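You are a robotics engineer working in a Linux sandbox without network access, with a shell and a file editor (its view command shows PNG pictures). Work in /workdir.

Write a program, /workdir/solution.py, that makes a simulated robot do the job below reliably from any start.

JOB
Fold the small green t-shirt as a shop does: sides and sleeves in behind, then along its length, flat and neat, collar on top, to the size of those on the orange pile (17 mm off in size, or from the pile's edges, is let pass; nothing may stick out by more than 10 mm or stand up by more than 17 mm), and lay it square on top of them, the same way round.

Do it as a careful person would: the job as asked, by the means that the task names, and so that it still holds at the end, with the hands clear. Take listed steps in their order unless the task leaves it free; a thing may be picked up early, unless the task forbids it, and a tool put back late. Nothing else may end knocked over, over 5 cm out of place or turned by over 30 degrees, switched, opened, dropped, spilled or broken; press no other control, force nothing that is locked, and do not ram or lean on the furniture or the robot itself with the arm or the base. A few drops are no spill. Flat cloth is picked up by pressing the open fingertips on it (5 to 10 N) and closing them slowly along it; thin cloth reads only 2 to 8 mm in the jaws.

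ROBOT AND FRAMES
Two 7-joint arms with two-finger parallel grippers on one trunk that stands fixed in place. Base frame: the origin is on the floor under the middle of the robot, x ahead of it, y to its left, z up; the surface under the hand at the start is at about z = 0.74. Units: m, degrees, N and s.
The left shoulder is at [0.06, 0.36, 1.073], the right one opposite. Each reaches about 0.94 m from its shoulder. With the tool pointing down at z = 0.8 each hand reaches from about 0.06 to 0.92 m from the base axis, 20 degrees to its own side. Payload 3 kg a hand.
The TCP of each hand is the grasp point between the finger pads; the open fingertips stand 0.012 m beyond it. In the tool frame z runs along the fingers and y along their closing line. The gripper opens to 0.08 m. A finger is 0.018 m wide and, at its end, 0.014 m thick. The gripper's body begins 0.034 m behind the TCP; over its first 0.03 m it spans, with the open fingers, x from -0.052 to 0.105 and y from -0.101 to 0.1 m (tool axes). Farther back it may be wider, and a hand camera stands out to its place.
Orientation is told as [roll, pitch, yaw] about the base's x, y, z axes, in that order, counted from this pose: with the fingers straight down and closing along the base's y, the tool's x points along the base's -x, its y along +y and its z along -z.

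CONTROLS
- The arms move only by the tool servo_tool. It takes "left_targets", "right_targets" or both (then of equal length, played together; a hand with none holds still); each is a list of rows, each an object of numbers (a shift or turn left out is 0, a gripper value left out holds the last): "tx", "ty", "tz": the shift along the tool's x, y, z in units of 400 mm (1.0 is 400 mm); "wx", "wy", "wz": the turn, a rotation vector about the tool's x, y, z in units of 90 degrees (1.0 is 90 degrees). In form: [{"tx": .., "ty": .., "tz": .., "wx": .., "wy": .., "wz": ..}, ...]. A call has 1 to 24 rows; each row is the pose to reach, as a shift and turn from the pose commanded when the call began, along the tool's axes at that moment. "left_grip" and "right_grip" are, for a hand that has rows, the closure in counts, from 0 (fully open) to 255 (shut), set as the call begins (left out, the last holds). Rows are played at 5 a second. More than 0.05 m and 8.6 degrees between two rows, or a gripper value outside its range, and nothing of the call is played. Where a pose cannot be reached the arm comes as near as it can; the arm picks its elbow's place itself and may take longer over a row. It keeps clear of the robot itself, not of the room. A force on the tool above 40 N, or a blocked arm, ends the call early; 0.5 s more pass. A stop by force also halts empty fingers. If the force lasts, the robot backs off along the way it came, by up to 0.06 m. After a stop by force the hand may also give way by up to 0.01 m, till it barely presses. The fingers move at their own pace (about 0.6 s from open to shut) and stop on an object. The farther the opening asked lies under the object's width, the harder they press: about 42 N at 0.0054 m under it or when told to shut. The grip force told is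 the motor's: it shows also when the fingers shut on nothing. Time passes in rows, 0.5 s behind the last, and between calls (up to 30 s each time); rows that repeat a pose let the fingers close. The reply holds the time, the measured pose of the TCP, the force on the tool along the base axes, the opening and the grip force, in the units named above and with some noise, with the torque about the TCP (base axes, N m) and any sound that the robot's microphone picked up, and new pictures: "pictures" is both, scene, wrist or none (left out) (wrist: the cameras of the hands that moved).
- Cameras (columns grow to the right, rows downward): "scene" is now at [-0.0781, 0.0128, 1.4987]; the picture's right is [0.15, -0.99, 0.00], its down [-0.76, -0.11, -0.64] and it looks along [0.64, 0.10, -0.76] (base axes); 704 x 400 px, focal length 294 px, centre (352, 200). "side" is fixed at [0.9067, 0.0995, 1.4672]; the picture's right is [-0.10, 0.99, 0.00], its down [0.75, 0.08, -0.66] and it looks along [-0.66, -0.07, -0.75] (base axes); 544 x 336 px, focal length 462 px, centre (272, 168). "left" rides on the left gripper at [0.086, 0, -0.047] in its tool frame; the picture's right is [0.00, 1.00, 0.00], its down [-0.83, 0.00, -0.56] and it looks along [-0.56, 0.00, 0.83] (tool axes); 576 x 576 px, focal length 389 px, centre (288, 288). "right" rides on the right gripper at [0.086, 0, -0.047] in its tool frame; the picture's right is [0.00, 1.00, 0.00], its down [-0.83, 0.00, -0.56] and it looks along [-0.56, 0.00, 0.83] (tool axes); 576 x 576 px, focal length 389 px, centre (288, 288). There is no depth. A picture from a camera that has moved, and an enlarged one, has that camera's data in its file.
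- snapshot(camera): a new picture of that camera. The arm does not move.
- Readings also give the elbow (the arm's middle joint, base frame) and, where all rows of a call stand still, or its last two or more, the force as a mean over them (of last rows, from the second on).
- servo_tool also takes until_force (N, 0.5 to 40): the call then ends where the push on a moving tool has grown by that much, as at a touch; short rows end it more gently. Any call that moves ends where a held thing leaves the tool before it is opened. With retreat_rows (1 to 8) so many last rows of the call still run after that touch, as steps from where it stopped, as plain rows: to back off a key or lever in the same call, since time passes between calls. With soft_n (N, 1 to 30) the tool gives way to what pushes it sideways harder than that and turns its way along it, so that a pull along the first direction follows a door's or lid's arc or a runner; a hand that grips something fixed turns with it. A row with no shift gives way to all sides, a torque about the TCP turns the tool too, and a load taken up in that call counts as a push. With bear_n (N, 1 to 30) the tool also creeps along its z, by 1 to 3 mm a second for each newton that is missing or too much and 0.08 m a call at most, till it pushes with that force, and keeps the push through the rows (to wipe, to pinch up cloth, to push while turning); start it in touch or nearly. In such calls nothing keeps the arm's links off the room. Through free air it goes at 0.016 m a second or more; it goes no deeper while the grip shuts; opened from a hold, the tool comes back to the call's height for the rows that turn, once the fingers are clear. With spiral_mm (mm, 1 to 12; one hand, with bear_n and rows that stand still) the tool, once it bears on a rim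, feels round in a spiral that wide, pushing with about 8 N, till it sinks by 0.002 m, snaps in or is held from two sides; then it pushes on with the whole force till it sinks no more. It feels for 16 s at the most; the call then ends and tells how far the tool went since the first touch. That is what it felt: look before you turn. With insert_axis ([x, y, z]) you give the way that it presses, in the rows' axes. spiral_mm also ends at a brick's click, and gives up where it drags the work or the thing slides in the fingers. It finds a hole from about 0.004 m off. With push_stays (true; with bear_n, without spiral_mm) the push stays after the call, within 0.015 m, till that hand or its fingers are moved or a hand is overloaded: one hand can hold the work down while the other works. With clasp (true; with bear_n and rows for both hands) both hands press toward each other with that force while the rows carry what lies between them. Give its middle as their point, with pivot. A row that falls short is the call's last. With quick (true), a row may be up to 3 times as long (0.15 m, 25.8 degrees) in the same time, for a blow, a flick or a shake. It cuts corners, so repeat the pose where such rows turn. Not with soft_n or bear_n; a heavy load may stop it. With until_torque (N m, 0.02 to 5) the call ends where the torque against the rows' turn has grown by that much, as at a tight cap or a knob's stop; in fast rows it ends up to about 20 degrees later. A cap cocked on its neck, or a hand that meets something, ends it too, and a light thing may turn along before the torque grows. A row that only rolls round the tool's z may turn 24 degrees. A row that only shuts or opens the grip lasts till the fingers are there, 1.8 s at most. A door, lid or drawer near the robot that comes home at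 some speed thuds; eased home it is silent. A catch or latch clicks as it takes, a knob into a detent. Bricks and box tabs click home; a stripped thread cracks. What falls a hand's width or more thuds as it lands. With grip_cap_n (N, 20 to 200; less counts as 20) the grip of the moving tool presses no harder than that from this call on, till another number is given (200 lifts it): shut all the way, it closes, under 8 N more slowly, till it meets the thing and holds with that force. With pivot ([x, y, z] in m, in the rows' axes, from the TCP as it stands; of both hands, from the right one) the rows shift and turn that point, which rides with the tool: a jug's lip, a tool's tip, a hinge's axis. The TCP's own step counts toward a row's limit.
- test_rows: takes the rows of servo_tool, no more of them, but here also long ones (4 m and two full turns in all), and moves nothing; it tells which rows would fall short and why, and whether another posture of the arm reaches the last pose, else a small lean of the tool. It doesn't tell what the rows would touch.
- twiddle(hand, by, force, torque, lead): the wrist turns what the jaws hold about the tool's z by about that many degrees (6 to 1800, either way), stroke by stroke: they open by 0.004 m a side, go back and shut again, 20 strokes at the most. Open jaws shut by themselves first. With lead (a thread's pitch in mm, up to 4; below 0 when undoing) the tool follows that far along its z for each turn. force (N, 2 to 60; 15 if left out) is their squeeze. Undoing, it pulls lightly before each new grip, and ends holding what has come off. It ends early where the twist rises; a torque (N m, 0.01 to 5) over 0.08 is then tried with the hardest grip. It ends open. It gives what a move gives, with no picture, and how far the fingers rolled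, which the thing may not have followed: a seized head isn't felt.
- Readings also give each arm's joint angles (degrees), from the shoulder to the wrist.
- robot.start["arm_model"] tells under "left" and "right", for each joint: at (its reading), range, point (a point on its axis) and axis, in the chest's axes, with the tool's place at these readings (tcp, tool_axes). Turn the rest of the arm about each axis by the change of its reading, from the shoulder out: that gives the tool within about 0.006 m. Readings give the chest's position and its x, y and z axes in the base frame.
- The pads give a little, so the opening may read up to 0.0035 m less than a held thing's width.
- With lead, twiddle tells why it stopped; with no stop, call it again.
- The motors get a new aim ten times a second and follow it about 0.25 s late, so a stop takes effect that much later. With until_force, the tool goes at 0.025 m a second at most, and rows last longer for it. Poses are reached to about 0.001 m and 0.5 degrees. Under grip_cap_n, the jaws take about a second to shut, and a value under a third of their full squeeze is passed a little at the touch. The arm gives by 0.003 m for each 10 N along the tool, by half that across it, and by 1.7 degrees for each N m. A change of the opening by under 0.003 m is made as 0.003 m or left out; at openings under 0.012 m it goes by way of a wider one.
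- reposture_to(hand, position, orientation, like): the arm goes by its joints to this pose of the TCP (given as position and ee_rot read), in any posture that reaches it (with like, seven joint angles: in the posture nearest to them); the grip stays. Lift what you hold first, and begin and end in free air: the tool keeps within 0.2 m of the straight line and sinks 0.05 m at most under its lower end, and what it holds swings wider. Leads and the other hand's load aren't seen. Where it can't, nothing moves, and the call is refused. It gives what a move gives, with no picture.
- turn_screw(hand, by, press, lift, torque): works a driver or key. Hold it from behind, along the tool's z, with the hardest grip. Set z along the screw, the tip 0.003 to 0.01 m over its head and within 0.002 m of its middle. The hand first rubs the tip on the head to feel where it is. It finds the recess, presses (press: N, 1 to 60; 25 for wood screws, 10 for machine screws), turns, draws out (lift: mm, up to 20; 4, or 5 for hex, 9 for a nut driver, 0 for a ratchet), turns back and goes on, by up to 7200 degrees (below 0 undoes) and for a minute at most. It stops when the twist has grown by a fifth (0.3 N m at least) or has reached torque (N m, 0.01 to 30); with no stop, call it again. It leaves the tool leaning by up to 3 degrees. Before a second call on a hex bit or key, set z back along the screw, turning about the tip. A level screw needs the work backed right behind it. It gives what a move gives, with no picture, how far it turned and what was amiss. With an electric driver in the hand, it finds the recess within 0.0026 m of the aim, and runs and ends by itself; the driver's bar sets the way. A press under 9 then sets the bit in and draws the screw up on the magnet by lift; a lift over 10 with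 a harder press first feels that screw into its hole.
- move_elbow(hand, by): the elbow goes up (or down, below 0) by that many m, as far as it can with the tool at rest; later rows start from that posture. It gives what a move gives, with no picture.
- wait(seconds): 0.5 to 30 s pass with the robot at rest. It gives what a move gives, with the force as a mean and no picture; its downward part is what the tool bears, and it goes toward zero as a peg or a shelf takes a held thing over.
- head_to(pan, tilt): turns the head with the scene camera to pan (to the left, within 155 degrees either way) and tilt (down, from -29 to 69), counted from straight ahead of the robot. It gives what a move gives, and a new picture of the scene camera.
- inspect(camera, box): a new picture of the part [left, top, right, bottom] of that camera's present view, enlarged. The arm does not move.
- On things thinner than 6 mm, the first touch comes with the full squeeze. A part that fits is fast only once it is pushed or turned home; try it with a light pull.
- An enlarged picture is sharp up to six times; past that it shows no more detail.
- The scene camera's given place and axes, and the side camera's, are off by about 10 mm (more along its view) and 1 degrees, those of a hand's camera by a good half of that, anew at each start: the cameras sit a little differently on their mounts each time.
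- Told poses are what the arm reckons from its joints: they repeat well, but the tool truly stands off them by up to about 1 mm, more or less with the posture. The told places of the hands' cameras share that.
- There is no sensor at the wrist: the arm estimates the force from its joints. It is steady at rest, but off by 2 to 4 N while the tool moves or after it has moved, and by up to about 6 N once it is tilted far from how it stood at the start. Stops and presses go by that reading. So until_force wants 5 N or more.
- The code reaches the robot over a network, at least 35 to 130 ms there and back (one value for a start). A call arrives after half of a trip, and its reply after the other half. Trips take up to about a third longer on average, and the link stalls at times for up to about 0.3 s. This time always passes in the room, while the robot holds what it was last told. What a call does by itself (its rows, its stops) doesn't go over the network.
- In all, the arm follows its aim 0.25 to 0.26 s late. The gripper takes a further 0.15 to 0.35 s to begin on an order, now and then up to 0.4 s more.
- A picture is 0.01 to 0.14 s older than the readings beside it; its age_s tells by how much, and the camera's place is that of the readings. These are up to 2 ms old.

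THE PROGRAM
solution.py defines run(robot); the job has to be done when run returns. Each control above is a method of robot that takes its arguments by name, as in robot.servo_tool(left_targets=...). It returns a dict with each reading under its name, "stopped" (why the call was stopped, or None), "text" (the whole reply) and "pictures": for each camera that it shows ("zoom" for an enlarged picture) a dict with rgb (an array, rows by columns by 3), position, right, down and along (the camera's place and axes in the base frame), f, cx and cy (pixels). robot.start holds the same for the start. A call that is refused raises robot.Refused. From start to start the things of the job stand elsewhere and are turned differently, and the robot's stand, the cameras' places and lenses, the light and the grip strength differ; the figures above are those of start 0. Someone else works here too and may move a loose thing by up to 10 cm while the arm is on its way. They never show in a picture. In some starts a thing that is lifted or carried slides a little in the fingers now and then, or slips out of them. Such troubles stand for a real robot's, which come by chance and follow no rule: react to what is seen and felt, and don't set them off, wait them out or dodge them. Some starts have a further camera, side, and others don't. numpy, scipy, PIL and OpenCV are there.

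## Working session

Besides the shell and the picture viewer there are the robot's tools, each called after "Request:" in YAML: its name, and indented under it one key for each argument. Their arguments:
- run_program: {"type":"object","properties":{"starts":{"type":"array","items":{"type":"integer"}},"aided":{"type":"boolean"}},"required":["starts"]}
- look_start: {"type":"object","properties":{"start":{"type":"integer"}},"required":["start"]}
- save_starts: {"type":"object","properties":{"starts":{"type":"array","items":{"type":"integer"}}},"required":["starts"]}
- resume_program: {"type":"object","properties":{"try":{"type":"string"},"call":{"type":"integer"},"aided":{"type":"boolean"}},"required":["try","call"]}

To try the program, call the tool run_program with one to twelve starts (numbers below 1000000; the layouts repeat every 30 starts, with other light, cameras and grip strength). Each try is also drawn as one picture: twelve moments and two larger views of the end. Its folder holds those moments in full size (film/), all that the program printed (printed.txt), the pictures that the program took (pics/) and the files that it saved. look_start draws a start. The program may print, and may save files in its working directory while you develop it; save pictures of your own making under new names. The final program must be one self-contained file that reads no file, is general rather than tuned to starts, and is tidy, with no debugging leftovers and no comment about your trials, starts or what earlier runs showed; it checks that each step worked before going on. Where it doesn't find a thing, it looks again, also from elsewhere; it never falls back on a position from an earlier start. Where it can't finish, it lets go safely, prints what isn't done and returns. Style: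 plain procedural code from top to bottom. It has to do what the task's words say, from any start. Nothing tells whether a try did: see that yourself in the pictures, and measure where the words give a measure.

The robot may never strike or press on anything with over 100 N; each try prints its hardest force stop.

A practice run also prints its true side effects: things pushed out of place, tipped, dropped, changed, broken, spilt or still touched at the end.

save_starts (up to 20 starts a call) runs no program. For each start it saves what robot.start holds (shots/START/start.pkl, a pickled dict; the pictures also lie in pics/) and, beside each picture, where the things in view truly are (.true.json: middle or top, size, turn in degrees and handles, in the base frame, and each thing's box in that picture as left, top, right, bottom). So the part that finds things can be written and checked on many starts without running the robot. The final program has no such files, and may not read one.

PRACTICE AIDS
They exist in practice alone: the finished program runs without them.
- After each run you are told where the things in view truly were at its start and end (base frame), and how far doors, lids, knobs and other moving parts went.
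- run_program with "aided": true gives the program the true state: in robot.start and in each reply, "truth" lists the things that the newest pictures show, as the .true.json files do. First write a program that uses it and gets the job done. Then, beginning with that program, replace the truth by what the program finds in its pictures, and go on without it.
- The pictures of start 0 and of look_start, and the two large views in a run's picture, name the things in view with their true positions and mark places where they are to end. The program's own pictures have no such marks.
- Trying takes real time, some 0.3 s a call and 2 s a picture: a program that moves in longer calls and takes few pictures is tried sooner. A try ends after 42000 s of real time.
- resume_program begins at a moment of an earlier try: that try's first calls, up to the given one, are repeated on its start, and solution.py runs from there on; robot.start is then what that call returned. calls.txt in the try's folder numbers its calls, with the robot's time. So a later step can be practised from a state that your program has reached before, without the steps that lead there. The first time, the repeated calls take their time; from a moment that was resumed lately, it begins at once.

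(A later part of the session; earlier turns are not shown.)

```bash
cd /workdir && cat src/p5*.py
```

```text
# ---------------------------------------------------------------- taking hold of cloth and putting it down

def pinch_pose(hand, place, way, yaw_wanted, scoop=0.0, lean_wanted=0, floor=TABLE, sweep=(0, 0)):
    """The pose that pinches at a place, closing as nearly along a way as the arm's reach allows, and what that costs."""
    best, least = None, np.inf
    for twist in sorted(range(-90, 91, 15), key=abs):
        for yaw in heading(way) + twist + np.array([-450, -270, -90, 90, 270]):
            for lean in sorted(range(-32, 33, 4), key=abs):
                cost = abs(twist) + abs(lean - lean_wanted) + 0.1 * abs(yaw - yaw_wanted)
                if cost < least and -195 < yaw * SIDE[hand] < 45:
                    pose = make_pose(place, floor + 0.016, yaw, lean * toward(yaw) - scoop * toward(heading(way) + twist))
                    if all(reaches(hand, low) and reaches(hand, shifted(low, up=0.06)) and headroom(low) > 0.005
                           for low in (pose, shifted(pose, sweep))):
                        best, least = pose, cost
    return best, least


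def pinch(poses, opening, least_width, floor=TABLE):
    """Presses the open fingertips on the cloth and shuts them; each hand has to get least_width of it."""
    if any(pose is None for pose in poses.values()):
        raise Setback("the cloth lies out of reach")
    at_height = lambda z: {hand: make_pose(pose, floor + z, pose[3], pose[4:]) for hand, pose in poses.items()}
    holding = [hand for hand in HANDS if hand not in poses and holds(hand)]
    if holding:
        move(at_height(0.14), step=0.08, turn=18, opening=opening, quick=True)
        move(at_height(0.07))
    else:
        travel(at_height(0.07), opening)
    move(at_height(0.02), step=0.01, until_force=10)
    stay(poses, hold=2, bear_n=7)
    stay(poses, opening=0, bear_n=7)
    if not all(holds(hand) for hand in poses):
        stay(poses, hold=3, bear_n=7)
    widths = [world["reading"][hand + "_grip_width"] for hand in poses]
    trace("pinch", widths)
    if min(widths) < least_width:
        stay(poses, opening=opening)
        move({hand: shifted(pose_of(hand), up=0.07) for hand in poses})
        raise Missed("the fingers caught too little cloth")


def holds(hand):
    return 0.001 < world["reading"][hand + "_grip_width"] < 0.015


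def carry(paths, step=0.045, **options):
    move({hand: [leaned(hand, pose) for pose in path] for hand, path in paths.items()}, step=step, **options)
    if not all(holds(hand) for hand in paths):
        raise Setback("the cloth slipped out of the fingers")


def let_go(hands, wipe, opening=0.02):
    """Opens the fingers a little and wipes them off the cloth, as far as there is room, which leaves the pinched spot flat."""
    stay(hands, opening=opening)
    for part in (1.0, 0.5, 0.0):
        paths = {hand: [leaned(hand, shifted(pose_of(hand), part * np.array(wipe), up)) for up in (0, 0.06)] for hand in hands}
        if all(headroom(path[0]) > 0.004 for path in paths.values()):
            break
    try:
        move(paths, step=0.03)
    except FellShort:
        park()


def splay(span):
    """How far hands that work this close together lean their wrists apart."""
    return np.clip(200 * (0.2 - span), 0, 16)


def pinch_pair(spots, opening, least_width, scoop=0.0):
    """Pinches two spots, each a place and a closing way, with the hands side by side."""
    spots = sorted(spots, key=lambda spot: -spot[0][1])
    line = spots[0][0] - spots[1][0]
    pinch({hand: pinch_pose(hand, *spot, heading(line) - 90 - 90 * SIDE[hand], scoop, splay(np.linalg.norm(line)))[0]
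           for hand, spot in zip(HANDS, spots)}, opening, least_width)
    return pair_grasp()


def pair_grasp():
    """How the two hands hold the cloth: their middle, span, the way they face and their yaws counted from that."""
    left, right = pose_of("left"), pose_of("right")
    facing = heading(left - right) - 90
    return {"middle": (left + right)[:2] / 2, "span": np.linalg.norm((left - right)[:2]), "facing": facing,
            "left": left[3] - facing, "right": right[3] - facing}


def carry_pair(grasp, waypoints, **options):
    """Carries with both hands through waypoints, each the hands' middle, their height and the way they face."""
    paths = {hand: [] for hand in HANDS}
    for middle, z, facing in waypoints:
        for hand in HANDS:
            outward = SIDE[hand] * toward(facing + 90)
            paths[hand].append(make_pose(middle + grasp["span"] / 2 * outward, z, facing + grasp[hand], -splay(grasp["span"]) * outward))
    carry(paths, **options)


def pull_taut(grasp, waypoint, most):
    """Moves the hands apart till the cloth between them pulls, and gives the grasp as it then is."""
    carry_pair(dict(grasp, span=grasp["span"] + most), [waypoint], step=0.005, until_force=5)
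    taut = pair_grasp()
    trace("span", grasp["span"], taut["span"])
    return dict(grasp, middle=taut["middle"], facing=taut["facing"], span=grasp["span"] + 0.9 * (taut["span"] - grasp["span"]) - 0.003)


def laying_path(end, way, length, drag, floor, facing, last=0.019):
    """Waypoints that bring hanging cloth down along a way so that it lies straight, with the hands at end."""
    return [(end - back * way, floor + up, facing) for back, up in (
        (length + drag, length + 0.04), (length + drag - 0.01, length - 0.02), (0.095, last + 0.04), (0.035, last + 0.006), (0, last))]


def put_down_and_clear():
    """Lowers whatever is still held onto the table, lets it go and raises the hands."""
    holding = [hand for hand in HANDS if holds(hand)]
    try:
        if holding and max(pose_of(hand)[2] for hand in holding) > TABLE + 0.06:
            shift = work_middle() - np.mean([pose_of(hand)[:2] for hand in holding], axis=0)
            move({hand: [leaned(hand, make_pose(pose_of(hand)[:2] + shift, z, pose_of(hand)[3]))
                         for z in (max(pose_of(hand)[2], TABLE + 0.15), TABLE + 0.07)] for hand in holding})
    except Setback as setback:
        print(f"While putting the shirt down: {setback}.")
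    for clearing in (lambda: stay(HANDS, opening=0.04), park):
        try:
            clearing()
        except Setback as setback:
            print(f"While clearing the hands: {setback}.")
```

```bash
cd /workdir && cat src/p6*.py
```

```text
# ---------------------------------------------------------------- spreading the shirt out

def nearest_hem(y):
    return 0.37 + y / 3


def work_line():
    """Where the spread shirt's hem is to lie: near the robot, with the sleeves clear of the pile."""
    y = max(0.05, pile_corners(world["pile"])[:, 1].max() + 0.275)
    return np.array([max(nearest_hem(y), table_edge(y) + 0.02), y])


def work_middle():
    return work_line() + [0.17, 0]


def lift_to(grasp, waypoint):
    place, z, _ = waypoint
    carry_pair(grasp, [(grasp["middle"], max(TABLE + 0.1, pose_of("left")[2]), grasp["facing"]),
                       ((grasp["middle"] + place) / 2, z + 0.03, 0), (place, z + 0.01, 0), waypoint], hold=2)


def lay_toward_robot(grasp, length, drag, farthest, wipe, stretch=0.0):
    """Lifts what both hands hold till it hangs and lays it out towards the robot."""
    end, way = work_line() + [0.03, 0], np.array([-1.0, 0])
    path = laying_path(end, way, min(length, farthest - end[0]), drag, TABLE, 0)
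    if stretch:
        above = (work_middle(), TABLE + length + 0.03, 0)
        lift_to(grasp, above)
        grasp = pull_taut(grasp, above, stretch)
    lift_to(grasp, (path[0][0], TABLE + length + 0.03, 0))
    carry_pair(grasp, [(path[0][0], TABLE + length - 0.01, 0)] + path[1:])
    let_go(HANDS, wipe * way)


def farthest_hem():
    """How far out a hem may lie for both hands to pinch its corners with upright fingers."""
    return 0.06 + np.sqrt(0.765 ** 2 - (0.21 + work_line()[1]) ** 2)


def shake_out(shirt, choice):
    """Hangs the shirt from one tip, takes its lowest end with the other hand and lays it down stretched between them."""
    spokes = shirt["points"] - shirt["middle"]
    length = np.linalg.norm(spokes, axis=1)
    tips = np.flatnonzero(length == np.max([np.roll(length, k) for k in range(-20, 21)], axis=0))
    tips = sorted(tips, key=lambda tip: 0.3 * spokes[tip, 1] - length[tip])
    poses = [pinch_pose("right", shirt["points"][tip] - 0.014 * unit(spokes[tip]), unit(spokes[tip]), 0)[0] for tip in tips
             if shirt["points"][tip, 0] > table_edge(shirt["points"][tip, 1]) + 0.02]
    poses = [pose for pose in poses if pose is not None]
    if not poses:
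        return take_to_middle(shirt)
    hold_by_tip_and_tail(poses[choice % len(poses)])


def take_to_middle(shirt):
    """Lifts the shirt by its nearest spot that lies well on the table or on the pile, and puts it down at the work place."""
    spots = shirt["points"] - 0.025 * shirt["normals"]
    outside = outside_pile(spots)
    awkward = ((outside > -0.02) & (outside < 0.05)) | (spots[:, 0] < table_edge(spots[:, 1]) + 0.03)
    best = (np.linalg.norm(spots - work_middle(), axis=1) + awkward).argmin()
    hand, floor = "left" if spots[best, 1] > 0 else "right", TABLE + PILE_HEIGHT * (outside[best] < 0)
    pinch({hand: pinch_pose(hand, spots[best], left_of(shirt["normals"][best]), 0, floor=floor)[0]}, 0.05, 0.001, floor)
    yaw = pose_of(hand)[3]
    carry({hand: [shifted(pose_of(hand), up=0.25), make_pose(work_middle(), TABLE + 0.4, yaw), make_pose(work_middle(), TABLE + 0.07, yaw)]})
    let_go([hand], (0, 0), 0.05)


def hold_by_tip_and_tail(tip):
    pinch({"right": tip}, 0.04, 0.001)
    x, y = work_line() + [0.12, 0]
    y = min(y + 0.12, np.sqrt(0.8 ** 2 - (x - 0.06) ** 2) - 0.36)
    carry({"right": [shifted(pose_of("right"), up=0.1)] + [make_pose((x, y + aside), TABLE + up, 0) for aside, up in (
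        (-0.15, 0.3), (0, 0.53), (-0.03, 0.40), (-0.37, 0.21))]})
    move({"left": viewpoint("left", (x, y - 0.06), 0.36)}, step=0.08, turn=18, quick=True)
    tail = shirt_in(photograph("left"), TABLE + 0.008)
    if not tail:
        raise Setback("the hanging end of the shirt is not to be seen")
    end = tail["points"][tail["points"][:, 1].argmax()]
    way = unit(end - tail["points"][np.linalg.norm(tail["points"] - end, axis=1) < 0.05].mean(axis=0))
    trace("tail", end, way)
    pinch({"left": pinch_pose("left", end - 0.012 * way, way, 0)[0]}, 0.04, 0.001)
    grasp = dict(pair_grasp(), span=0.36)
    grasp["right"] = 0.0
    carry_pair(grasp, [(work_middle(), TABLE + 0.36, 0)])
    lay_toward_robot(pull_taut(grasp, (work_middle(), TABLE + 0.36, 0), 0.18), 0.31, 0.05, farthest_hem() + 0.07, 0.02)


def hold_by_shoulders(shirt, frame):
    """Hangs the shirt from above its side seams and trails its hem over the table, which lays the hem flat."""
    spots = []
    for side in (1, -1):
        way = unit(0.5 * side * frame["u"] - frame["v"])
        place = on_shirt(frame, 0.148 * side, 0.066)
        spots.append((place + (edge_from(shirt, place, way) - 0.014) * way, way))
    grasp = pinch_pair(spots, 0.04, 0.0019)
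    grasp["span"] += 0.008
    y = work_line()[1]
    end = np.array([nearest_hem(y) - 0.035, y])
    path = [(end + [back, 0], TABLE + up, 0) for back, up in ((0.46, 0.385), (0.37, 0.335), (0.07, 0.06), (0, 0.025))]
    back = table_edge(y) + 0.06 - end[0]
    if back > 0:
        path += [(end + [back / 2, 0], TABLE + 0.03 + back / 3, 0), (end + [back, 0], TABLE + 0.035, 0)]
    lift_to(grasp, path[0])
    carry_pair(grasp, path[1:])
    let_go(HANDS, (-0.015, 0))


def hem_corner(shirt, frame, side, half_width=HALF_WIDTH):
    """The seen corner of the hem on one side."""
    inside = on_shirt(frame, side * (half_width - 0.022), LENGTH - 0.022)
    return inside + sum(way * edge_from(shirt, inside, way) for way in (side * frame["u"], frame["v"]))


def hold_by_hem(shirt, frame):
    """Hangs the shirt from the corners of its hem and lays it out with the hem towards the robot."""
    spots = [(hem_corner(shirt, frame, side) - 0.015 * side * frame["u"] - 0.014 * frame["v"], frame["v"]) for side in (1, -1)]
    lay_toward_robot(pinch_pair(spots, 0.04, 0.0017, scoop=3), 0.40, 0.045, 0.9, 0.04, stretch=0.03)


def side_paths(places, trails, outward):
    """For each hand its pinch on a side of the shirt and its way after it. The hand at the hem leans back, to pass under the other arm."""
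    plans = []
    for hands in (HANDS, HANDS[::-1]):
        for far_yaw in (0, -180 * SIDE[hands[0]]):
            paths, cost = {}, abs(far_yaw) / 20
            for hand, place, trail, yaw, lean in zip(hands, places, trails, (far_yaw, 0), (0, 20)):
                pose, strain = pinch_pose(hand, place, outward, yaw, lean_wanted=lean)
                if pose is not None:
                    paths[hand] = [pose] + [leaned(hand, make_pose(*step, pose[3], pose[4:])) for step in trail]
                    cost += strain + 0.7 * np.linalg.norm((paths[hand][-1] - pose)[4:]) + 200 * (headroom(paths[hand][-1]) < 0.004)
            if len(paths) == 2:
                plans.append((cost, paths))
    plans = [paths for _, paths in sorted(plans, key=lambda plan: plan[0])]
    if not plans:
        raise Setback("a side of the shirt lies out of reach")
    approach = lambda hand, pose: [leaned(hand, shifted(pose, (0, 0.12 * SIDE[hand]), 0.13)), shifted(pose, up=0.06)]
    return next((paths for paths in plans if all_in_reach({hand: approach(hand, path[0]) + path for hand, path in paths.items()})), plans[0])


def carry_side(places, trails, outward):
    """Pinches a side of the shirt at two places, takes them along their trails and lets go."""
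    paths = side_paths(places, trails, outward)
    pinch({hand: path[0] for hand, path in paths.items()}, 0.04, 0.0015)
    carry({hand: path[1:] for hand, path in paths.items()}, step=0.035)
    let_go(HANDS, -0.035 * outward)


def turn_over(shirt, frame):
    """Lifts the flat shirt by its right side and lays it down towards the left, as one turns a page."""
    left = frame["u"]
    places = [on_shirt(frame, -0.14, max(0.11, frame["collar"][0] - 0.73)), hem_corner(shirt, frame, -1) + 0.016 * (left - frame["v"])]
    trails = [[(place, TABLE + 0.1), (place, TABLE + 0.42)]
              + [step[:2] for step in laying_path(place + 0.31 * left, left, 0.31, 0.02, TABLE, 0)] for place in places]
    carry_side(places, trails, -left)


def sleeve_reach(shirt, frame, side):
    return np.max(side * (shirt["points"] - frame["collar"]) @ frame["u"])


def brush_sleeve(frame, side):
    """Holds the shirt down with one hand and strokes a sleeve outward with the other, so high that only raised cloth is met."""
    hand = "left" if side > 0 else "right"
    other, first = OTHER[hand], on_shirt(frame, 0.115 * side, 0.11)
    sweep = 0.145 * side * frame["u"] + 0.05 * frame["v"]
    poses = {hand: pinch_pose(hand, first, left_of(sweep), -90 * side, sweep=sweep)[0],
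             other: pinch_pose(other, on_shirt(frame, -0.09 * side, 0.17), frame["v"], 90 * side)[0]}
    if any(pose is None for pose in poses.values()):
        raise Missed("a sleeve lies out of reach")
    travel({name: shifted(pose, up=0.06) for name, pose in poses.items()}, 0.03)
    move({other: shifted(poses[other], up=0.004)}, step=0.01, until_force=10)
    stay([other], hold=2, bear_n=7, push_stays=True)
    start = shifted(poses[hand], up=0.003 + 0.0001 * np.linalg.norm(poses[hand][4:]))
    move({hand: [start, shifted(start, sweep)]}, step=0.015)
    move({name: shifted(pose_of(name), up=0.06) for name in HANDS}, step=0.03)


def spread_out():
    """Works the shirt open till it lies flat and face down with its hem towards the robot."""
    last, shakes, brushed = None, 0, []
    for _ in range(16):
        shirt = find_shirt(work_middle() + [0.04, 0])
        body, hem, top = read_outline(shirt)
        body["u"] = body["u"] * np.sign(body["u"][1])
        straight = body["v"][0] < -0.95 and np.linalg.norm(on_shirt(body, 0, LENGTH) - work_line()) < 0.06
        flat = straight and body["score"] > (0.75 if shirt["front_up"] else 0.88)
        short = [side for side in (1, -1) if sleeve_reach(shirt, body, side) < 0.222 and side not in brushed]
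        trace("look", last, body["score"], hem["score"], top["score"], shirt["front_up"], shirt["area"], [sleeve_reach(shirt, body, side) for side in (1, -1)])
        try:
            if flat and shirt["front_up"]:
                last = "side"
                turn_over(shirt, body)
            elif flat and short:
                last, brushed = "brush", brushed + short[:1]
                brush_sleeve(body, short[0])
            elif flat:
                return
            elif hem["score"] > (0.72 if last == "shoulders" and hem["v"][0] > 0.9 else 0.8) and (last != "hem" or body["score"] > 0.7):
                last, brushed = "hem", []
                hold_by_hem(shirt, hem)
            elif top["score"] > 0.75 and last != "shoulders":
                last = "shoulders"
                hold_by_shoulders(shirt, top)
            else:
                last, shakes = "ends", shakes + 1
                shake_out(shirt, (shakes - 1) // 2)
        except Setback as setback:
            print(f"Spreading the shirt: {setback}.")
            last = None if isinstance(setback, Missed) else last
            put_down_and_clear()
    raise Setback("the shirt would not lie flat")
```

```bash
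cd /workdir && cat src/p7*.py
```

```text
# ---------------------------------------------------------------- folding

def arc(start, end, end_z, height):
    """Places and heights on the arc that turns cloth over from start to end."""
    return [(start + (end - start) * (1 - np.cos(angle)) / 2, TOUCH + 0.005 + (end_z - TOUCH - 0.005) * angle / np.pi + height * np.sin(angle))
            for angle in np.linspace(0, np.pi, 9)[1:]]


def read_face_down(folded_side=0):
    """The spread shirt's outline and its axes, with u towards the robot's left."""
    shirt = find_shirt(work_line() + [0.21, 0])
    u, v = shirt_model()[0].T
    frame = fit_outline(shirt, 1.0 * ((np.abs(u) < 0.135) | (v > 0.2)) * (u * folded_side < 0.07))
    if frame["score"] < 0.6 or frame["v"][0] > -0.85:
        raise Setback("the shirt no longer lies straight")
    return shirt, dict(frame, u=frame["u"] * np.sign(frame["u"][1]))


def fold_side(side, other_done):
    """Takes the sleeve's end and the hem's corner of one side (+1 is the left) and folds that side onto the back."""
    shirt, frame = read_face_down(-side * other_done)
    outward, width = side * frame["u"], world["pile"]["size"][1] - WIDTH_GAIN
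    across, along = (shirt["points"] - frame["collar"]) @ outward, (shirt["points"] - frame["collar"]) @ frame["v"]
    sleeve = (along > 0.095) & (along < 0.15) & (across > 0.12)
    if not sleeve.any():
        raise Setback("a sleeve is not where it was expected")
    sleeve_v = np.clip(along[sleeve][across[sleeve].argmax()] + 0.012, 0.115, 0.14)
    sleeve_u = np.median(across[sleeve & (np.abs(along - sleeve_v) < 0.008)]) - 0.014
    corner = hem_corner(shirt, frame, side) - frame["collar"]
    takes = [(sleeve_u, sleeve_v, width, 0.768), (corner @ outward - 0.014, corner @ frame["v"] - 0.018, width - TAPER, 0.763)]
    places, trails = [], []
    for (u, v, wanted, z), allowance in zip(takes, FOLD_ALLOWANCE):
        line = wanted / 2
        if other_done:
            line = wanted - edge_from(shirt, on_shirt(frame, 0, min(v, LENGTH - 0.04)), -outward, reach=0.15)
        places.append(on_shirt(frame, side * u, v))
        end = on_shirt(frame, side * (2 * line - u + allowance), v)
        trails.append(arc(places[-1], end, z + 0.004 * other_done * (v < 0.2), 0.42 * np.linalg.norm(end - places[-1])))
        trace("fold", side, u, v, line)
    carry_side(places, trails, outward)


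def side_line(patch, start, way, outward, distances):
    """A straight line through the outline beside a run of places: a point on it and its way."""
    places = [start + distance * way for distance in distances]
    edge = np.array([place + outward * edge_from(patch, place, outward, reach=0.16) for place in places])
    line = cv2.fitLine(edge.astype(np.float32), cv2.DIST_L2, 0, 0.01, 0.01).ravel().astype(float)
    return line[2:], line[:2] * np.sign(line[:2] @ way)


def read_strip():
    """Measures the shirt with both sides folded in: its axes and its width at the shoulders, the middle and the hem."""
    strip = find_shirt(work_line() + [0.21, 0], TABLE + 0.008)
    down = np.linalg.eigh(np.cov(np.argwhere(strip["mask"]).T))[1][:, 1]
    down *= -np.sign(down[0])
    aside = -left_of(down)
    along = (strip["points"] - strip["middle"]) @ down
    collar = strip["middle"] + along.min() * down
    edges = np.array([[edge_from(strip, collar + v * down, side * aside, reach=0.16) for side in (1, -1)] for v in (0.07, 0.13, 0.22, 0.3, 0.39)])
    trace("strip", edges.sum(axis=1), np.ptp(along), down)
    return strip, {"collar": collar, "u": aside, "v": down}, edges.sum(axis=1)


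def fold_length():
    """Takes the hem's two corners and lays them on the shoulders."""
    strip, frame, widths = read_strip()
    corners = [hem_corner(strip, frame, side, widths[-1] / 2) for side in (1, -1)]
    middle = np.mean(corners, axis=0)
    spots = [(corner + unit(middle - corner) * min(0.014, np.linalg.norm(middle - corner) - 0.056) - 0.016 * frame["v"], frame["v"])
             for corner in corners]
    grasp = pinch_pair(spots, 0.052, 0.002, scoop=8)
    hem = (grasp["middle"] - frame["collar"]) @ frame["v"]
    farthest = 0.06 + np.sqrt(0.85 ** 2 - (0.29 + frame["collar"][1]) ** 2)
    pull = max(0.012, frame["collar"][0] - farthest) * frame["v"]
    end = on_shirt(frame, 0, 2 * world["pile"]["size"][0] - hem + LENGTH_ALLOWANCE) + pull
    facing = heading(-frame["v"])
    path = [(grasp["middle"] + pull, TOUCH + 0.02, facing)] + [(*step, facing) for step in arc(grasp["middle"] + pull, end, 0.778, 0.14)[1:]]
    carry_pair(grasp, path, step=0.04)
    let_go(HANDS, -0.035 * frame["v"])
    return frame["collar"] + pull + 0.11 * frame["v"], -frame["v"]


def read_packet(guess, way, floor=TABLE):
    """Measures the folded shirt whose collar points about that way: middle, way, size and the two corners of its fold."""
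    patch = find_shirt(guess, floor + 0.012, 0.44)
    box = cv2.boxPoints(cv2.minAreaRect((patch["points"] * 1000).astype(np.float32))) / 1000
    way = max((unit(box[k] - box[k - 1]) for k in range(4)), key=lambda side: side @ way)
    aside = left_of(way)
    fold, fold_way = side_line(patch, patch["middle"], aside, -way, np.arange(-0.06, 0.061, 0.015))
    sides = [side_line(patch, fold, way, side * aside, np.arange(0.025, 0.11, 0.015)) for side in (1, -1)]
    corners = [fold + fold_way * ((place - fold) @ left_of(run)) / (fold_way @ left_of(run)) for place, run in sides]
    size = np.ptp(patch["points"] @ np.array([way, aside]).T, axis=0)
    trace("packet", box.mean(axis=0), heading(way), size, corners)
    return dict(patch, middle=box.mean(axis=0), way=way, size=size, corners=corners)


def turn_packet(packet):
    """Presses the open fingers on the packet and slides it round till its collar points the other way from the pile's."""
    turn = wrap(180 * (world["pile"]["way"][0] > 0) - heading(packet["way"]), -90)
    y = max(work_line()[1], 0.11)
    goal = np.array([max(0.5, table_edge(y) + 0.135), y])
    if abs(turn) < 20:
        return packet
    start = make_pose(packet["middle"] - 0.01 * packet["way"], TABLE + 0.08, heading(packet["way"]))
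    travel({"left": start})
    move({"left": shifted(start, up=-0.055)}, step=0.01, until_force=8)
    stay(["left"], hold=3, bear_n=6)
    move({"left": make_pose(goal, pose_of("left")[2], start[3] + 1.04 * turn)}, turn=7, bear_n=6)
    move({"left": shifted(pose_of("left"), up=0.08)}, step=0.03)
    return read_packet(goal, toward(heading(packet["way"]) + turn))
```

```bash
cd /workdir && cat src/p8*.py src/p9*.py; cat dev/tail.py dev/x5.py build.sh
```

```text
# ---------------------------------------------------------------- the pile

def in_pile_axes(pile, places):
    return (places - pile["middle"]) @ np.array([pile["way"], left_of(pile["way"])]).T


def outside_pile(places):
    return (np.abs(in_pile_axes(world["pile"], places)) - world["pile"]["size"] / 2).max(axis=1)


def pile_corners(pile):
    return pile["middle"] + np.array([[1, 1], [1, -1], [-1, -1], [-1, 1]]) * pile["size"] / 2 @ np.array([pile["way"], left_of(pile["way"])])


def pile_in(picture, covered):
    """The pile's middle, size (length, width) and the way its collar points: the collar's end has the sloping corners."""
    colours = colour_map(picture, TABLE + PILE_HEIGHT - 0.006)
    patch = biggest_patch(colours["orange"] | covered * (colours["green"] | colours["yellow"]), colours["seen"])
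    if not patch or not 0.02 < patch["area"] < 0.075:
        return None
    box = cv2.boxPoints(cv2.minAreaRect((patch["points"] * 1000).astype(np.float32))) / 1000
    middle, way = box.mean(axis=0), unit(max(box[1] - box[0], box[2] - box[1], key=np.linalg.norm))
    bare = np.linalg.norm(box[:, None] - patch["points"], axis=2).min(axis=1)
    if (world["pile"]["way"] if world["pile"] else (bare - bare.mean()) @ box) @ way < 0:
        way = -way
    size = np.ptp(box @ np.array([way, left_of(way)]).T, axis=0) + 2 * PILE_RIM
    trace("pile", middle, heading(way), size, bare, patch["whole"])
    return {"middle": middle, "way": way, "size": world["pile"]["size"] if world["pile"] else size, "whole": patch["whole"]}


def find_pile(covered=False):
    guess = world["pile"]["middle"] if world["pile"] else (0.62, -0.33)
    world["pile"] = search("orange pile", lambda picture: pile_in(picture, covered), guess, 0.5)
    return world["pile"]


def pushed(pile, side, slant, turn, length):
    """Where a push on one side (its inward way in degrees from the collar's) takes the pile, step by step."""
    steps, middle = [pile], pile["middle"]
    for part in np.arange(0.5, 6) / 6:
        middle = middle + length / 6 * toward(heading(pile["way"]) + side + slant + part * turn)
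        steps.append(dict(pile, middle=middle, way=toward(heading(pile["way"]) + (part + 1 / 12) * turn)))
    return steps


def pushing_pose(hand, pile, side, gap=0.0):
    inward = toward(heading(pile["way"]) + side)
    half = pile["size"][int(side % 180 != 0)] / 2
    return make_pose(pile["middle"] - (half + 0.012 + gap) * inward, TOUCH + 0.005,
                     wrap(heading(inward) + 180, -25 * SIDE[hand]), 30 * inward)


def can_push(hand, steps, side):
    path = [pushing_pose(hand, steps[0], side, 0.025)] + [pushing_pose(hand, step, side) for step in steps]
    return np.ptp([pose[3] for pose in path]) < 90 and all(reaches(hand, pose, WRIST_FAR + 0.02) for pose in path)


def plan_push(pile, cost, undoable):
    """The hand, the side and the steps of the push that lowers the cost most; if undoable, one that can be pushed back."""
    plans = [(side, pushed(pile, side, slant, bend * length, length), 0.05 * length + 0.0002 * abs(slant) + 0.00002 * abs(bend) + 0.02 * (side % 180 == 0))
             for side in (90, -90, 0, 180) for slant in (-15, 0, 15)
             for bend in np.arange(-150, 151, 30) for length in np.arange(0.02, 0.36, 0.015)]
    for side, steps, _ in sorted(plans, key=lambda plan: cost(plan[1][-1]) + plan[2]):
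        if cost(steps[-1]) > cost(pile) - 0.005:
            continue
        on_table = all((corners[:, 0] > table_edge(corners[:, 1]) + 0.005).all() for corners in map(pile_corners, steps))
        hands = [hand for hand in HANDS[::-1] if on_table and can_push(hand, steps, side)]
        if hands and (not undoable or all(any(can_push(hand, [step], side + 180) for hand in HANDS) for step in steps[3:])):
            return hands[0], side, steps
    return None


def push(hand, side, steps, covered):
    """Sets the open fingers beside the pile, unless a last look shows that it has been moved, and pushes."""
    start = pushing_pose(hand, steps[0], side, 0.025)
    travel({hand: leaned(hand, shifted(start, up=0.22))})
    again = pile_in(photograph(hand), covered)
    if again and again["whole"] and np.linalg.norm(again["middle"] - steps[0]["middle"]) > 0.025:
        return
    move({hand: shifted(start, up=0.08)})
    if not move({hand: start}, step=0.01, until_force=10)["stopped"]:
        world.update(pushed=True, pile=None)
        try:
            move({hand: [pushing_pose(hand, step, side) for step in steps]}, step=0.012, turn=3)
        except Setback as setback:
            print(f"While sliding the pile: {setback}.")
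        world["pile"] = min(steps, key=lambda step: np.linalg.norm((pushing_pose(hand, step, side) - pose_of(hand))[:2]))
    back = shifted(pose_of(hand), -0.03 * unit(pose_of(hand)[4:]))
    move({hand: [back, shifted(back, up=0.1)]}, step=0.02)


def slide_pile(cost, good_enough, covered, undoable):
    """Pushes the pile along the table till its cost is small enough."""
    for pushes in range(7):
        expected = world["pile"]
        pile = find_pile(covered)
        if not world["pushed"] and np.linalg.norm(pile["middle"] - expected["middle"]) > 0.025:
            world["home"] = pile
        plan = cost(pile) > good_enough and pushes < 6 and plan_push(pile, cost, undoable)
        if not plan:
            return cost(pile)
        trace("push", *plan[:2], plan[2][-1]["middle"], heading(plan[2][-1]["way"]), cost(plan[2][-1]))
        push(*plan, covered)


def fetching_cost(pile, packet):
    """How far the pile lies out of the left hand's reach, or too close to the packet."""
    corners = pile_corners(pile)
    far_left = np.linalg.norm(corners[0 if pile["way"][0] > 0 else 2] - SHOULDER["left"][:2])
    return max(0, far_left - 0.84) + 2 * max(0, corners[:, 1].max() + 0.07 - packet["points"][:, 1].min())


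def distance_from_home(pile):
    home = world["home"]
    return np.linalg.norm(pile["middle"] - home["middle"]) + 0.0015 * abs(wrap(heading(pile["way"]) - heading(home["way"])))


def fetch_pile(packet):
    if slide_pile(lambda pile: fetching_cost(pile, packet), 0.025, False, True) > 0.05:
        raise Setback("the pile would not slide into both hands' reach")


def return_pile(covered):
    if world["pushed"] and slide_pile(distance_from_home, 0.025, covered, False) > 0.05:
        raise Setback("the pile would not slide back to its place")


def lay_on_pile(packet, pile):
    """Takes the face-down packet by the corners of its fold and lays it on the pile, which turns it front up."""
    middle = np.mean(packet["corners"], axis=0)
    spots = [(corner + 0.015 * unit(middle - corner) + 0.014 * packet["way"], -packet["way"]) for corner in packet["corners"]]
    grasp = pinch_pair(spots, 0.045, 0.004)
    top, length = TABLE + PILE_HEIGHT, pile["size"][0]
    facing = wrap(heading(pile["way"]) * 2) / 2
    end = pile["middle"] - (packet["size"][0] / 2 - RELEASE_INSET) * pile["way"]
    path = laying_path(end, -pile["way"], length - 0.02, 0.005, top, facing, last=0.03)
    carry_pair(grasp, [(grasp["middle"] + 0.03 * packet["way"], TABLE + 0.12, grasp["facing"]),
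                       (grasp["middle"] + 0.1 * packet["way"], top + length + 0.03, grasp["facing"])], step=0.035)
    grasp["span"] += 0.004
    carry_pair(grasp, [(path[0][0], top + length + 0.03, facing)], step=0.035, hold=4)
    carry_pair(grasp, path[1:], step=0.025)
    let_go(HANDS, -0.04 * pile["way"], 0.03)


def faults_on(pile, shirt):
    """How far a folded shirt is off the pile's size or edges, and how far anything sticks out of its sides or its fold."""
    points = in_pile_axes(pile, shirt["points"])
    ends = np.array([-points.min(axis=0), points.max(axis=0)]) - pile["size"] / 2
    edges = [(shirt["points"] @ way)[shirt["normals"] @ way > 0.7] for way in (left_of(pile["way"]), -left_of(pile["way"]), -pile["way"])]
    sticking_out = [edge.max() - np.median(edge) for edge in edges]
    trace("faults", ends.T, ends.sum(axis=0), sticking_out)
    return max(np.abs(ends).max(), np.abs(ends.sum(axis=0)).max()), max(sticking_out)


# ---------------------------------------------------------------- the job

def persist(step, *arguments):
    """Does a step, and does it again from a new look where the fingers missed the cloth."""
    for _ in range(2):
        try:
            return step(*arguments)
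        except Missed as missed:
            print(f"Trying again: {missed}.")
    return step(*arguments)


def clear_the_pile():
    """Takes the shirt away if it lies on or against the pile, and brings the pile to its place."""
    shirt = find_shirt(work_middle())
    if outside_pile(shirt["points"]).min() < 0.03:
        take_to_middle(shirt)
    slide_pile(distance_from_home, 0.025, False, False)


def fold_and_lay():
    spread_out()
    persist(fold_side, 1, False)
    persist(fold_side, -1, True)
    packet = read_packet(*persist(fold_length))
    faults_on(dict(packet, size=world["pile"]["size"]), packet)
    packet = turn_packet(packet)
    fetch_pile(packet)
    pile = world["pile"]
    persist(lambda: lay_on_pile(read_packet(packet["middle"], packet["way"]), pile))
    laid = read_packet(pile["middle"], pile["way"], TABLE + PILE_HEIGHT)
    trace("laid", faults_on(pile, laid))
    return_pile(True)


def run(robot):
    world.update(robot=robot, reading=robot.start, pile=None, pushed=False, yaw=dict.fromkeys(HANDS, 0.0),
                 mount={hand: np.zeros(6) for hand in HANDS})
    try:
        find_table_edge()
        for hand in HANDS:
            calibrate(hand)
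        world["home"] = find_pile()
    except Setback as setback:
        print(f"Not done: {setback}.")
        return put_down_and_clear()
    for attempt in range(1):
        try:
            if attempt:
                persist(clear_the_pile)
            fold_and_lay()
            return put_down_and_clear()
        except Setback as setback:
            print(f"Starting afresh: {setback}.")
            put_down_and_clear()


# ================= development wrapper =================
import time as _time, pickle as _pickle, os as _os, builtins as _b, traceback as _tb
_D={'n':0,'t0':_time.time()}
def _fmt(a):
    if isinstance(a,(float,np.floating)): return '%.4g'%a if abs(a)>=1 else ('%.4f'%a).rstrip('0')
    if isinstance(a,(list,tuple,np.ndarray)): return '['+','.join(_fmt(x) for x in a)+']'
    return str(a)
def _log(*a):
    with open('log.txt','a') as f: _b.print(*[_fmt(x) for x in a],file=f)
def trace(*a): _log('#',_D['n'],*a)
def print(*a): _log('# PRINT',_D['n'],*a)
def startno(): return int(_os.getcwd().split('start')[-1].split('_')[0])
class _Proxy:
    def __init__(s,r): s.r=r; s.start=r.start; s.Refused=r.Refused
    def __getattr__(s,name):
        def call(**kw):
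            if name=='servo_tool' and _D.get('watch') and any(holds(h) for h in HANDS): kw.setdefault('pictures',_D['watch'])
            r=getattr(s.r,name)(**kw); _D['n']+=1
            import sys; f=sys._getframe(1); who=[]
            while f and len(who)<5: who.append(f.f_code.co_name); f=f.f_back
            q=r if 'left_position' in r else world['reading']
            _log('[%d]'%_D['n'],'t=%s w=%.0f'%(q['time'],_time.time()-_D['t0']),'<'.join(w for w in who if w not in('move','call','<lambda>')),*([f"{h[0]}:{_fmt(q[h+'_position'])}{_fmt(np.round(q[h+'_ee_rot']))} F{_fmt(np.round(q[h+'_ft_force']))} w{q[h+'_grip_width']}" for h in HANDS] if name!='snapshot' else []),'STOP '+str(r['stopped'])[:100] if r.get('stopped') else '')
            for ln in r['text'].split('\n'):
                if not ln.startswith(('time:','left_','right_','chest','head pan','taken')) and 'allow a turn' not in ln and ln.strip(): _log('    TXT',ln[:250])
            if 'left_joint angles' in r: _log('    q',np.round(r['left_joint angles']),np.round(r['right_joint angles']))
            for t in r.get('truth') or []:
                if 'green' in t['name']: _log('    T green',t['own_corners'],'neck',t['neck'],'top',t['top_z'],'corners',np.array(t['corners'])[:,:2])
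                elif 'orange' in t['name'] and name=='snapshot': _log('    T orange',t['centre'],t['yaw']+90)
            if r.get('pictures'):
                out={k:(v if k!='pictures' else {c:{a:(b if a!='rgb' else cv2.imencode('.jpg',b[...,::-1],[1,97])[1]) for a,b in p.items()} for c,p in v.items()}) for k,v in r.items()}
                out['world']={k:v for k,v in world.items() if k!='robot'}; out['who']=who
                _pickle.dump(out,open('r%03d.pkl'%_D['n'],'wb'))
            return r
        return call
def resume_from(robot,path,n):
    world.update(_pickle.load(open('/workdir/runs/%s/r%03d.pkl'%(path,n),'rb'))['world'],robot=robot); _D['n']=n
    world['reading']=robot.wait(seconds=0.5)
_run=run
def run(robot):
    try: (experiment if 'experiment' in globals() else _run)(_Proxy(robot))
    except Exception: _log('# EXC',_tb.format_exc())
    _log('# END')
_rp,_so=read_packet,spread_out
def read_packet(guess,way,floor=TABLE):
    r=_rp(guess,way,floor)
    if floor>TABLE or not _D.get('first'):
        _D['first']=1; h='left' if r['middle'][1]>0 else 'right'
        for d in (0.05,-0.05): stereo_view(h,r['middle']+[0,d],floor)
    return r
def stereo_view(h,place,floor): look_down(h,place,floor-TABLE+0.3)
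def spread_out():
    _so()
    if startno() in (120,126,131):
        shirt,frame=read_face_down(); trace('forced turn'); turn_over(shirt,frame); _so()
#!/bin/bash
cd /workdir; cat src/p[1-9]_*.py dev/tail.py "$@" > solution.py; python -m pyflakes solution.py 2>/dev/null | head; python -c "import ast;ast.parse(open('solution.py').read())"; date
```

```bash
cd /workdir && ls runs | tail -14; cat tools/laid.py; cat tools/off.py; cat tools/at.sh; cat tools/seq.py; ls runs/024_start134* | head -50
```

```text
023_start94
023_start96
024_start120
024_start121
024_start123
024_start124
024_start126
024_start127
024_start131
024_start134
024_start136
024_start139
024_start143
024_start146
# laid.py out pat [width]: close top views of the strip, the packets and the laid shirt
import sys;sys.path.insert(0,'/workdir/tools')
from sheet import *
out,pat=sys.argv[1],sys.argv[2]; w=int(sys.argv[3]) if len(sys.argv)>3 else 370; cols=int(sys.argv[4]) if len(sys.argv)>4 else 5
kinds=(sys.argv[5] if len(sys.argv)>5 else 'strip,first,last,laid').split(',')
rows={k:[] for k in kinds}
for d in sorted(sum([glob.glob('/workdir/runs/'+q) for q in pat.split(',')],[]),key=lambda s:int(re.findall(r'start(\d+)',s)[0])):
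    log=open(d+'/log.txt').read(); ev=[(int(a),b,c) for a,b,c in re.findall(r'^# (\d+) (strip|packet|laid) (\S*)',log,re.M)]
    laid=[e[0] for e in ev if e[1]=='laid']; pk=[e for e in ev if e[1]=='packet' and e[0] not in laid]
    if 'laid' in kinds and not laid: continue
    pick={'strip':[e for e in ev if e[1]=='strip'][-1:],'first':pk[:1],'last':pk[-1:],'laid':[e for e in ev if e[1]=='packet' and e[0] in laid][-1:],'laid0':[e for e in ev if e[1]=='packet' and e[0] in laid][:1]}
    for k in kinds:
        if not pick[k]: rows[k].append((np.zeros((8,8,3),np.uint8),'')); continue
        n,_,mid=pick[k][0]; r=load(d+'/r%03d.pkl'%n); p=list(r['pictures'].values())[0]
        t=[t for t in r.get('truth') or [] if 'green' in t['name']]
        mid=eval(mid) if k!='strip' else (t[0]['centre'][:2] if t else (0.6,0.08))
        im=ortho(p,mid,0.24 if k=='strip' else 0.15,560,z=0.795 if 'laid' in k else 0.752)[...,::-1]; im=np.clip(im*(200/max(np.percentile(im,85),50)),0,255).astype(np.uint8)
        rows[k].append((im,d.split('start')[1]+':%d'%n+(' z%.3f'%t[0]['top_z'] if t else '')))
N=len(rows[kinds[0]]); al=[]
for i in range(0,N,cols):
    for k in kinds: al+=(rows[k][i:i+cols]+[(np.zeros((8,8,3),np.uint8),'')]*cols)[:cols]
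cv2.imwrite(out,mont([a for a,b in al],cols,w,[b for a,b in al]))
# offline access to the program's functions with a logged world
import sys,glob,pickle,re; sys.path.insert(0,'/workdir/tools')
from sheet import load,ortho,mont
exec(''.join(open(f).read() for f in sorted(glob.glob('/workdir/src/p[1-9]_*.py'))))
def trace(*a): print(*[np.round(x,3) if isinstance(x,(float,np.ndarray)) else x for x in a])
def at(run,n):
    r=load('/workdir/runs/%s/r%03d.pkl'%(run,n)); world.update(r['world']); h,p=list(r['pictures'].items())[0]
    return dict(p,mount=world['mount'].get(h,np.zeros(6)))
#!/bin/bash
# at.sh run_start from to
awk -v a=$2 -v b=$3 '/^\[[0-9]+\]/{n=substr($1,2)+0} n>=a&&n<=b' /workdir/runs/$1/log.txt | grep -vE "${4:-T green|T orange|XXX}" | sed -E 's/ w=[0-9]+//; s/<(spread_out|fold_and_lay|persist|run|experiment)//g; s/-0\.([],])/0\1/g; s/0\.([],])/0\1/g' | cut -c1-260
# seq.py out pat width cols half [slice]: close top views of every look-down picture of the runs
import sys;sys.path.insert(0,'/workdir/tools')
from sheet import *
out,pat=sys.argv[1],sys.argv[2]; w=int(sys.argv[3]); cols=int(sys.argv[4]); half=float(sys.argv[5]); sl=eval('slice(%s)'%sys.argv[6]) if len(sys.argv)>6 else slice(None)
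al=[]
for d in sorted(sum([glob.glob('/workdir/runs/'+q) for q in pat.split(',')],[]),key=lambda s:(int(re.findall(r'start(\d+)',s)[0]),s)):
    row=[]
    for f in sorted(glob.glob(d+'/r[0-9]*.pkl')):
        r=load(f)
        if 'find_shirt' not in r['who'] and 'look' not in r['who']: continue
        p=list(r['pictures'].values())[0]
        t=[t for t in r.get('truth') or [] if 'green' in t['name']]
        mid=t[0]['centre'][:2] if t else (p['position'][0],p['position'][1])
        im=ortho(p,mid,half,700,z=0.745 if not t else t[0]['centre'][2])[...,::-1]; im=np.clip(im*(200/max(np.percentile(im,85),50)),0,255).astype(np.uint8)
        row.append((im,d.split('/')[-1].replace('_start','/')+':'+f[-7:-4]+(' z%.3f'%t[0]['top_z'] if t else '')))
    al+=row[sl]
cv2.imwrite(out,mont([a for a,b in al],cols,w,[b for a,b in al]))
calls.txt
film
film.png
log.txt
pics
printed.txt
r002.pkl
r004.pkl
r006.pkl
r008.pkl
r010.pkl
r012.pkl
r014.pkl
r016.pkl
r018.pkl
r020.pkl
r022.pkl
r024.pkl
r026.pkl
r028.pkl
r030.pkl
r032.pkl
r034.pkl
r036.pkl
r044.pkl
r057.pkl
r059.pkl
r061.pkl
r071.pkl
r073.pkl
r075.pkl
r077.pkl
r079.pkl
solution.py
```

```bash
cd /workdir && grep '^#' runs/024_start134*/log.txt | cut -c1-200 | head -60
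```

```text
# 16 survey left 6 [0.0074,-0.0006,-0.0044,-0.0037,-0.0035,-0.003,0.517,0.0047] 0.8126
# 30 survey right 6 [0.0018,0.0045,0.0029,0.0041,-0.0038,-0.0031,0.5196,0.0064] 0.3253
# 32 pile [0.7951,-0.3634] -14.77 [0.2223,0.1831] [0.0123,0.0176,0.0169,0.0161] True
# 34 pile [0.798,-0.3636] -14.21 [0.2223,0.1839] [0.0123,0.0201,0.0174,0.0151] True
# 36 look None 0.2521 0.499 0.623 False 0.0343 [0.0261,0.1579]
# 40 pinch [0.0042]
# 44 tail [0.6829,0.1458] [-0.0894,0.996]
# 49 pinch [0.0029]
# 51 span 0.36 0.3998
# 61 look ends 0.4295 0.7468 0.8685 False 0.1014 [0.2501,0.2151]
# 65 pinch [0.0034,0.0025]
# PRINT 79 Starting afresh: the green shirt is not to be seen.
# END
```

```bash
cd /workdir && tools/at.sh 024_start134 59 72 'XXX' | cut -c1-330; sed -i 's/laid=\[e\[0\] for e in ev if e\[1\]==.laid.\]/laid=[max(p[0] for p in ev if p[1]=="packet" and p[0]<=e[0]) for e in ev if e[1]=="laid"]/' tools/laid.py; python tools/laid.py view/l24.png '024_*' 330 6 strip,first,laid
```

```text
[59] t=91.7 photograph<look_down<search<find_shirt 
    T green [[0.719,0.087,0.742],[0.589,0.266,0.742],[0.858,0.175,0.752],[0.553,-0.164,0.741]] neck [0.785,-0.073,0.742] top 0.77 corners [[0.526,0.248],[0.545,-0.161],[0.763,-0.125],[0.856,0.185]]
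[60] t=93.5 travel<look_down<search<find_shirt l:[0.5985,0.0415,1.172][0,34,180] F[1,2,-2] w0.08 r:[0.3996,-0.52,1.05][0,0,60] F[0,-1,-1] w0.0796 
    q [16,-3,18,116,-27,40,-130] [-9,-30,-15,151,-9,58,-77]
    T green [[0.719,0.087,0.742],[0.589,0.266,0.742],[0.858,0.175,0.752],[0.553,-0.164,0.741]] neck [0.785,-0.073,0.742] top 0.77 corners [[0.526,0.248],[0.545,-0.161],[0.763,-0.125],[0.856,0.185]]
[61] t=93.5 photograph<look_down<search<find_shirt 
    T green [[0.719,0.087,0.742],[0.589,0.266,0.742],[0.858,0.175,0.752],[0.553,-0.164,0.741]] neck [0.785,-0.073,0.742] top 0.77 corners [[0.526,0.248],[0.545,-0.161],[0.763,-0.125],[0.856,0.185]]
# 61 look ends 0.4295 0.7468 0.8685 False 0.1014 [0.2501,0.2151]
[62] t=97.2 travel<pinch<pinch_pair<hold_by_shoulders l:[0.8385,0.0728,0.8131][0,28,-178] F[1,2,0] w0.04 r:[0.6473,-0.1473,0.8117][0,0,25] F[-2,0,1] w0.0398 
    q [14,63,9,67,-37,28,-132] [14,35,6,110,-6,35,-1]
    T green [[0.719,0.087,0.742],[0.589,0.266,0.742],[0.858,0.175,0.752],[0.553,-0.164,0.741]] neck [0.785,-0.073,0.742] top 0.77 corners [[0.526,0.248],[0.545,-0.161],[0.763,-0.125],[0.856,0.185]]
[63] t=99.9 pinch<pinch_pair<hold_by_shoulders l:[0.8391,0.0743,0.7577][0,28,-178] F[0,2,2] w0.04 r:[0.6505,-0.1524,0.7582][0,0,24] F[0,-1,1] w0.0398 
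    q [15,70,8,61,-38,27,-130] [14,42,5,108,-6,31,-1]
    T green [[0.719,0.087,0.742],[0.589,0.266,0.742],[0.859,0.174,0.752],[0.555,-0.165,0.741]] neck [0.786,-0.073,0.742] top 0.771 corners [[0.526,0.248],[0.547,-0.161],[0.763,-0.124],[0.857,0.185]]
[64] t=101.2 stay<pinch<pinch_pair<hold_by_shoulders l:[0.8399,0.0742,0.7573][0,28,-177] F[-1,2,7] w0.0399 r:[0.6505,-0.1522,0.7546][0,0,24] F[-2,-1,4] w0.0398 
    q [15,70,8,61,-38,27,-130] [14,42,5,107,-6,30,-1]
    T green [[0.719,0.087,0.742],[0.589,0.266,0.742],[0.859,0.174,0.752],[0.557,-0.167,0.741]] neck [0.786,-0.073,0.742] top 0.772 corners [[0.526,0.248],[0.549,-0.162],[0.763,-0.124],[0.857,0.185]]
[65] t=102.6 stay<pinch<pinch_pair<hold_by_shoulders l:[0.8404,0.0738,0.7574][0,28,-177] F[-1,2,8] w0.0034 r:[0.6509,-0.1518,0.7544][0,0,24] F[-3,1,7] w0.0025 
    q [15,70,8,61,-38,27,-130] [15,42,5,107,-6,30,-1]
    T green [[0.719,0.087,0.742],[0.594,0.265,0.742],[0.865,0.153,0.752],[0.565,-0.177,0.741]] neck [0.785,-0.063,0.753] top 0.77 corners [[0.53,0.247],[0.556,-0.17],[0.76,-0.115],[0.864,0.164]]
# 65 pinch [0.0034,0.0025]
[66] t=106.2 carry<carry_pair<lift_to<hold_by_shoulders l:[0.8136,0.201,1.121][10,7,-137] F[0,1,-1] w0.0034 r:[0.8118,-0.1017,1.121][-13,-12,66] F[0,2,1] w0.0024 
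    q [-2,37,21,64,-14,70,-120] [11,37,13,64,-9,62,-41]
    T green [[0.776,-0.057,0.749],[0.784,0.21,0.766],[0.827,0.196,1.026],[0.773,-0.166,1.057]] neck [0.853,0.056,1.125] top 1.137 corners [[0.773,0.206],[0.758,-0.163],[0.786,-0.168],[0.821,0.226]]
[67] t=112.1 carry<carry_pair<hold_by_shoulders l:[0.5787,0.2002,0.7758][0,0,-137] F[0,1,-1] w0.0034 r:[0.5771,-0.1007,0.7764][0,0,64] F[-1,0,1] w0.0024 
    q [-3,32,18,126,-23,25,-104] [14,35,12,119,-14,28,-28]
    T green [[0.496,-0.082,0.436],[0.522,0.212,0.451],[0.516,0.208,0.726],[0.529,-0.189,0.752]] neck [0.619,0.056,0.757] top 0.782 corners [[0.505,0.223],[0.516,-0.191],[0.529,-0.189],[0.588,0.208]]
[68] t=114.0 stay<let_go<hold_by_shoulders l:[0.5788,0.2002,0.7758][0,0,-137] F[0,1,-1] w0.0204 r:[0.577,-0.1019,0.7763][0,0,64] F[-1,-1,1] w0.0204 
    q [-3,32,18,126,-23,25,-104] [14,35,12,119,-14,28,-28]
    T green [[0.459,-0.08,0.005],[0.499,0.189,0.012],[0.532,0.254,0.019],[0.539,-0.178,0.01]] neck [0.552,0.057,0.003] top 0.061 corners [[0.524,-0.178],[0.539,-0.178],[0.586,0.213],[0.523,0.251]]
[69] t=115.5 let_go<hold_by_shoulders l:[0.5642,0.201,0.8359][0,0,-137] F[1,1,-1] w0.0204 r:[0.5628,-0.1021,0.8358][0,0,64] F[0,0,-1] w0.0204 
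    q [-8,22,24,131,-18,30,-107] [12,25,15,124,-12,32,-29]
    T green [[0.459,-0.08,0.005],[0.499,0.189,0.012],[0.532,0.254,0.019],[0.539,-0.178,0.01]] neck [0.552,0.057,0.003] top 0.061 corners [[0.524,-0.178],[0.539,-0.178],[0.586,0.214],[0.523,0.251]]
[70] t=117.7 travel<look_down<search<find_shirt l:[0.6693,0.0492,1.174][0,34,180] F[0,2,-1] w0.0796 r:[0.3995,-0.5194,1.052][0,0,60] F[0,1,-1] w0.0796 
    q [-2,8,34,104,-31,43,-132] [-16,-30,-9,151,-5,58,-81]
    T green [[0.459,-0.08,0.005],[0.499,0.189,0.012],[0.532,0.254,0.019],[0.539,-0.178,0.01]] neck [0.552,0.057,0.003] top 0.061 corners [[0.524,-0.178],[0.539,-0.178],[0.586,0.214],[0.523,0.251]]
[71] t=117.7 photograph<look_down<search<find_shirt 
    T green [[0.459,-0.08,0.005],[0.499,0.189,0.012],[0.532,0.254,0.019],[0.539,-0.178,0.01]] neck [0.552,0.057,0.003] top 0.061 corners [[0.524,-0.178],[0.539,-0.178],[0.586,0.214],[0.523,0.251]]
[72] t=120.8 travel<look_down<search<find_shirt l:[0.4003,0.5201,1.047][0,0,-60] F[0,1,0] w0.0796 r:[0.4691,-0.3002,1.173][0,34,-180] F[0,-2,-1] w0.0796 
    q [-33,-29,7,151,5,58,-89] [20,-45,-10,154,-22,38,-156]
    T green [[0.459,-0.08,0.005],[0.499,0.189,0.012],[0.532,0.254,0.019],[0.539,-0.178,0.01]] neck [0.552,0.057,0.003] top 0.061 corners [[0.524,-0.178],[0.539,-0.178],[0.586,0.214],[0.523,0.251]]
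```

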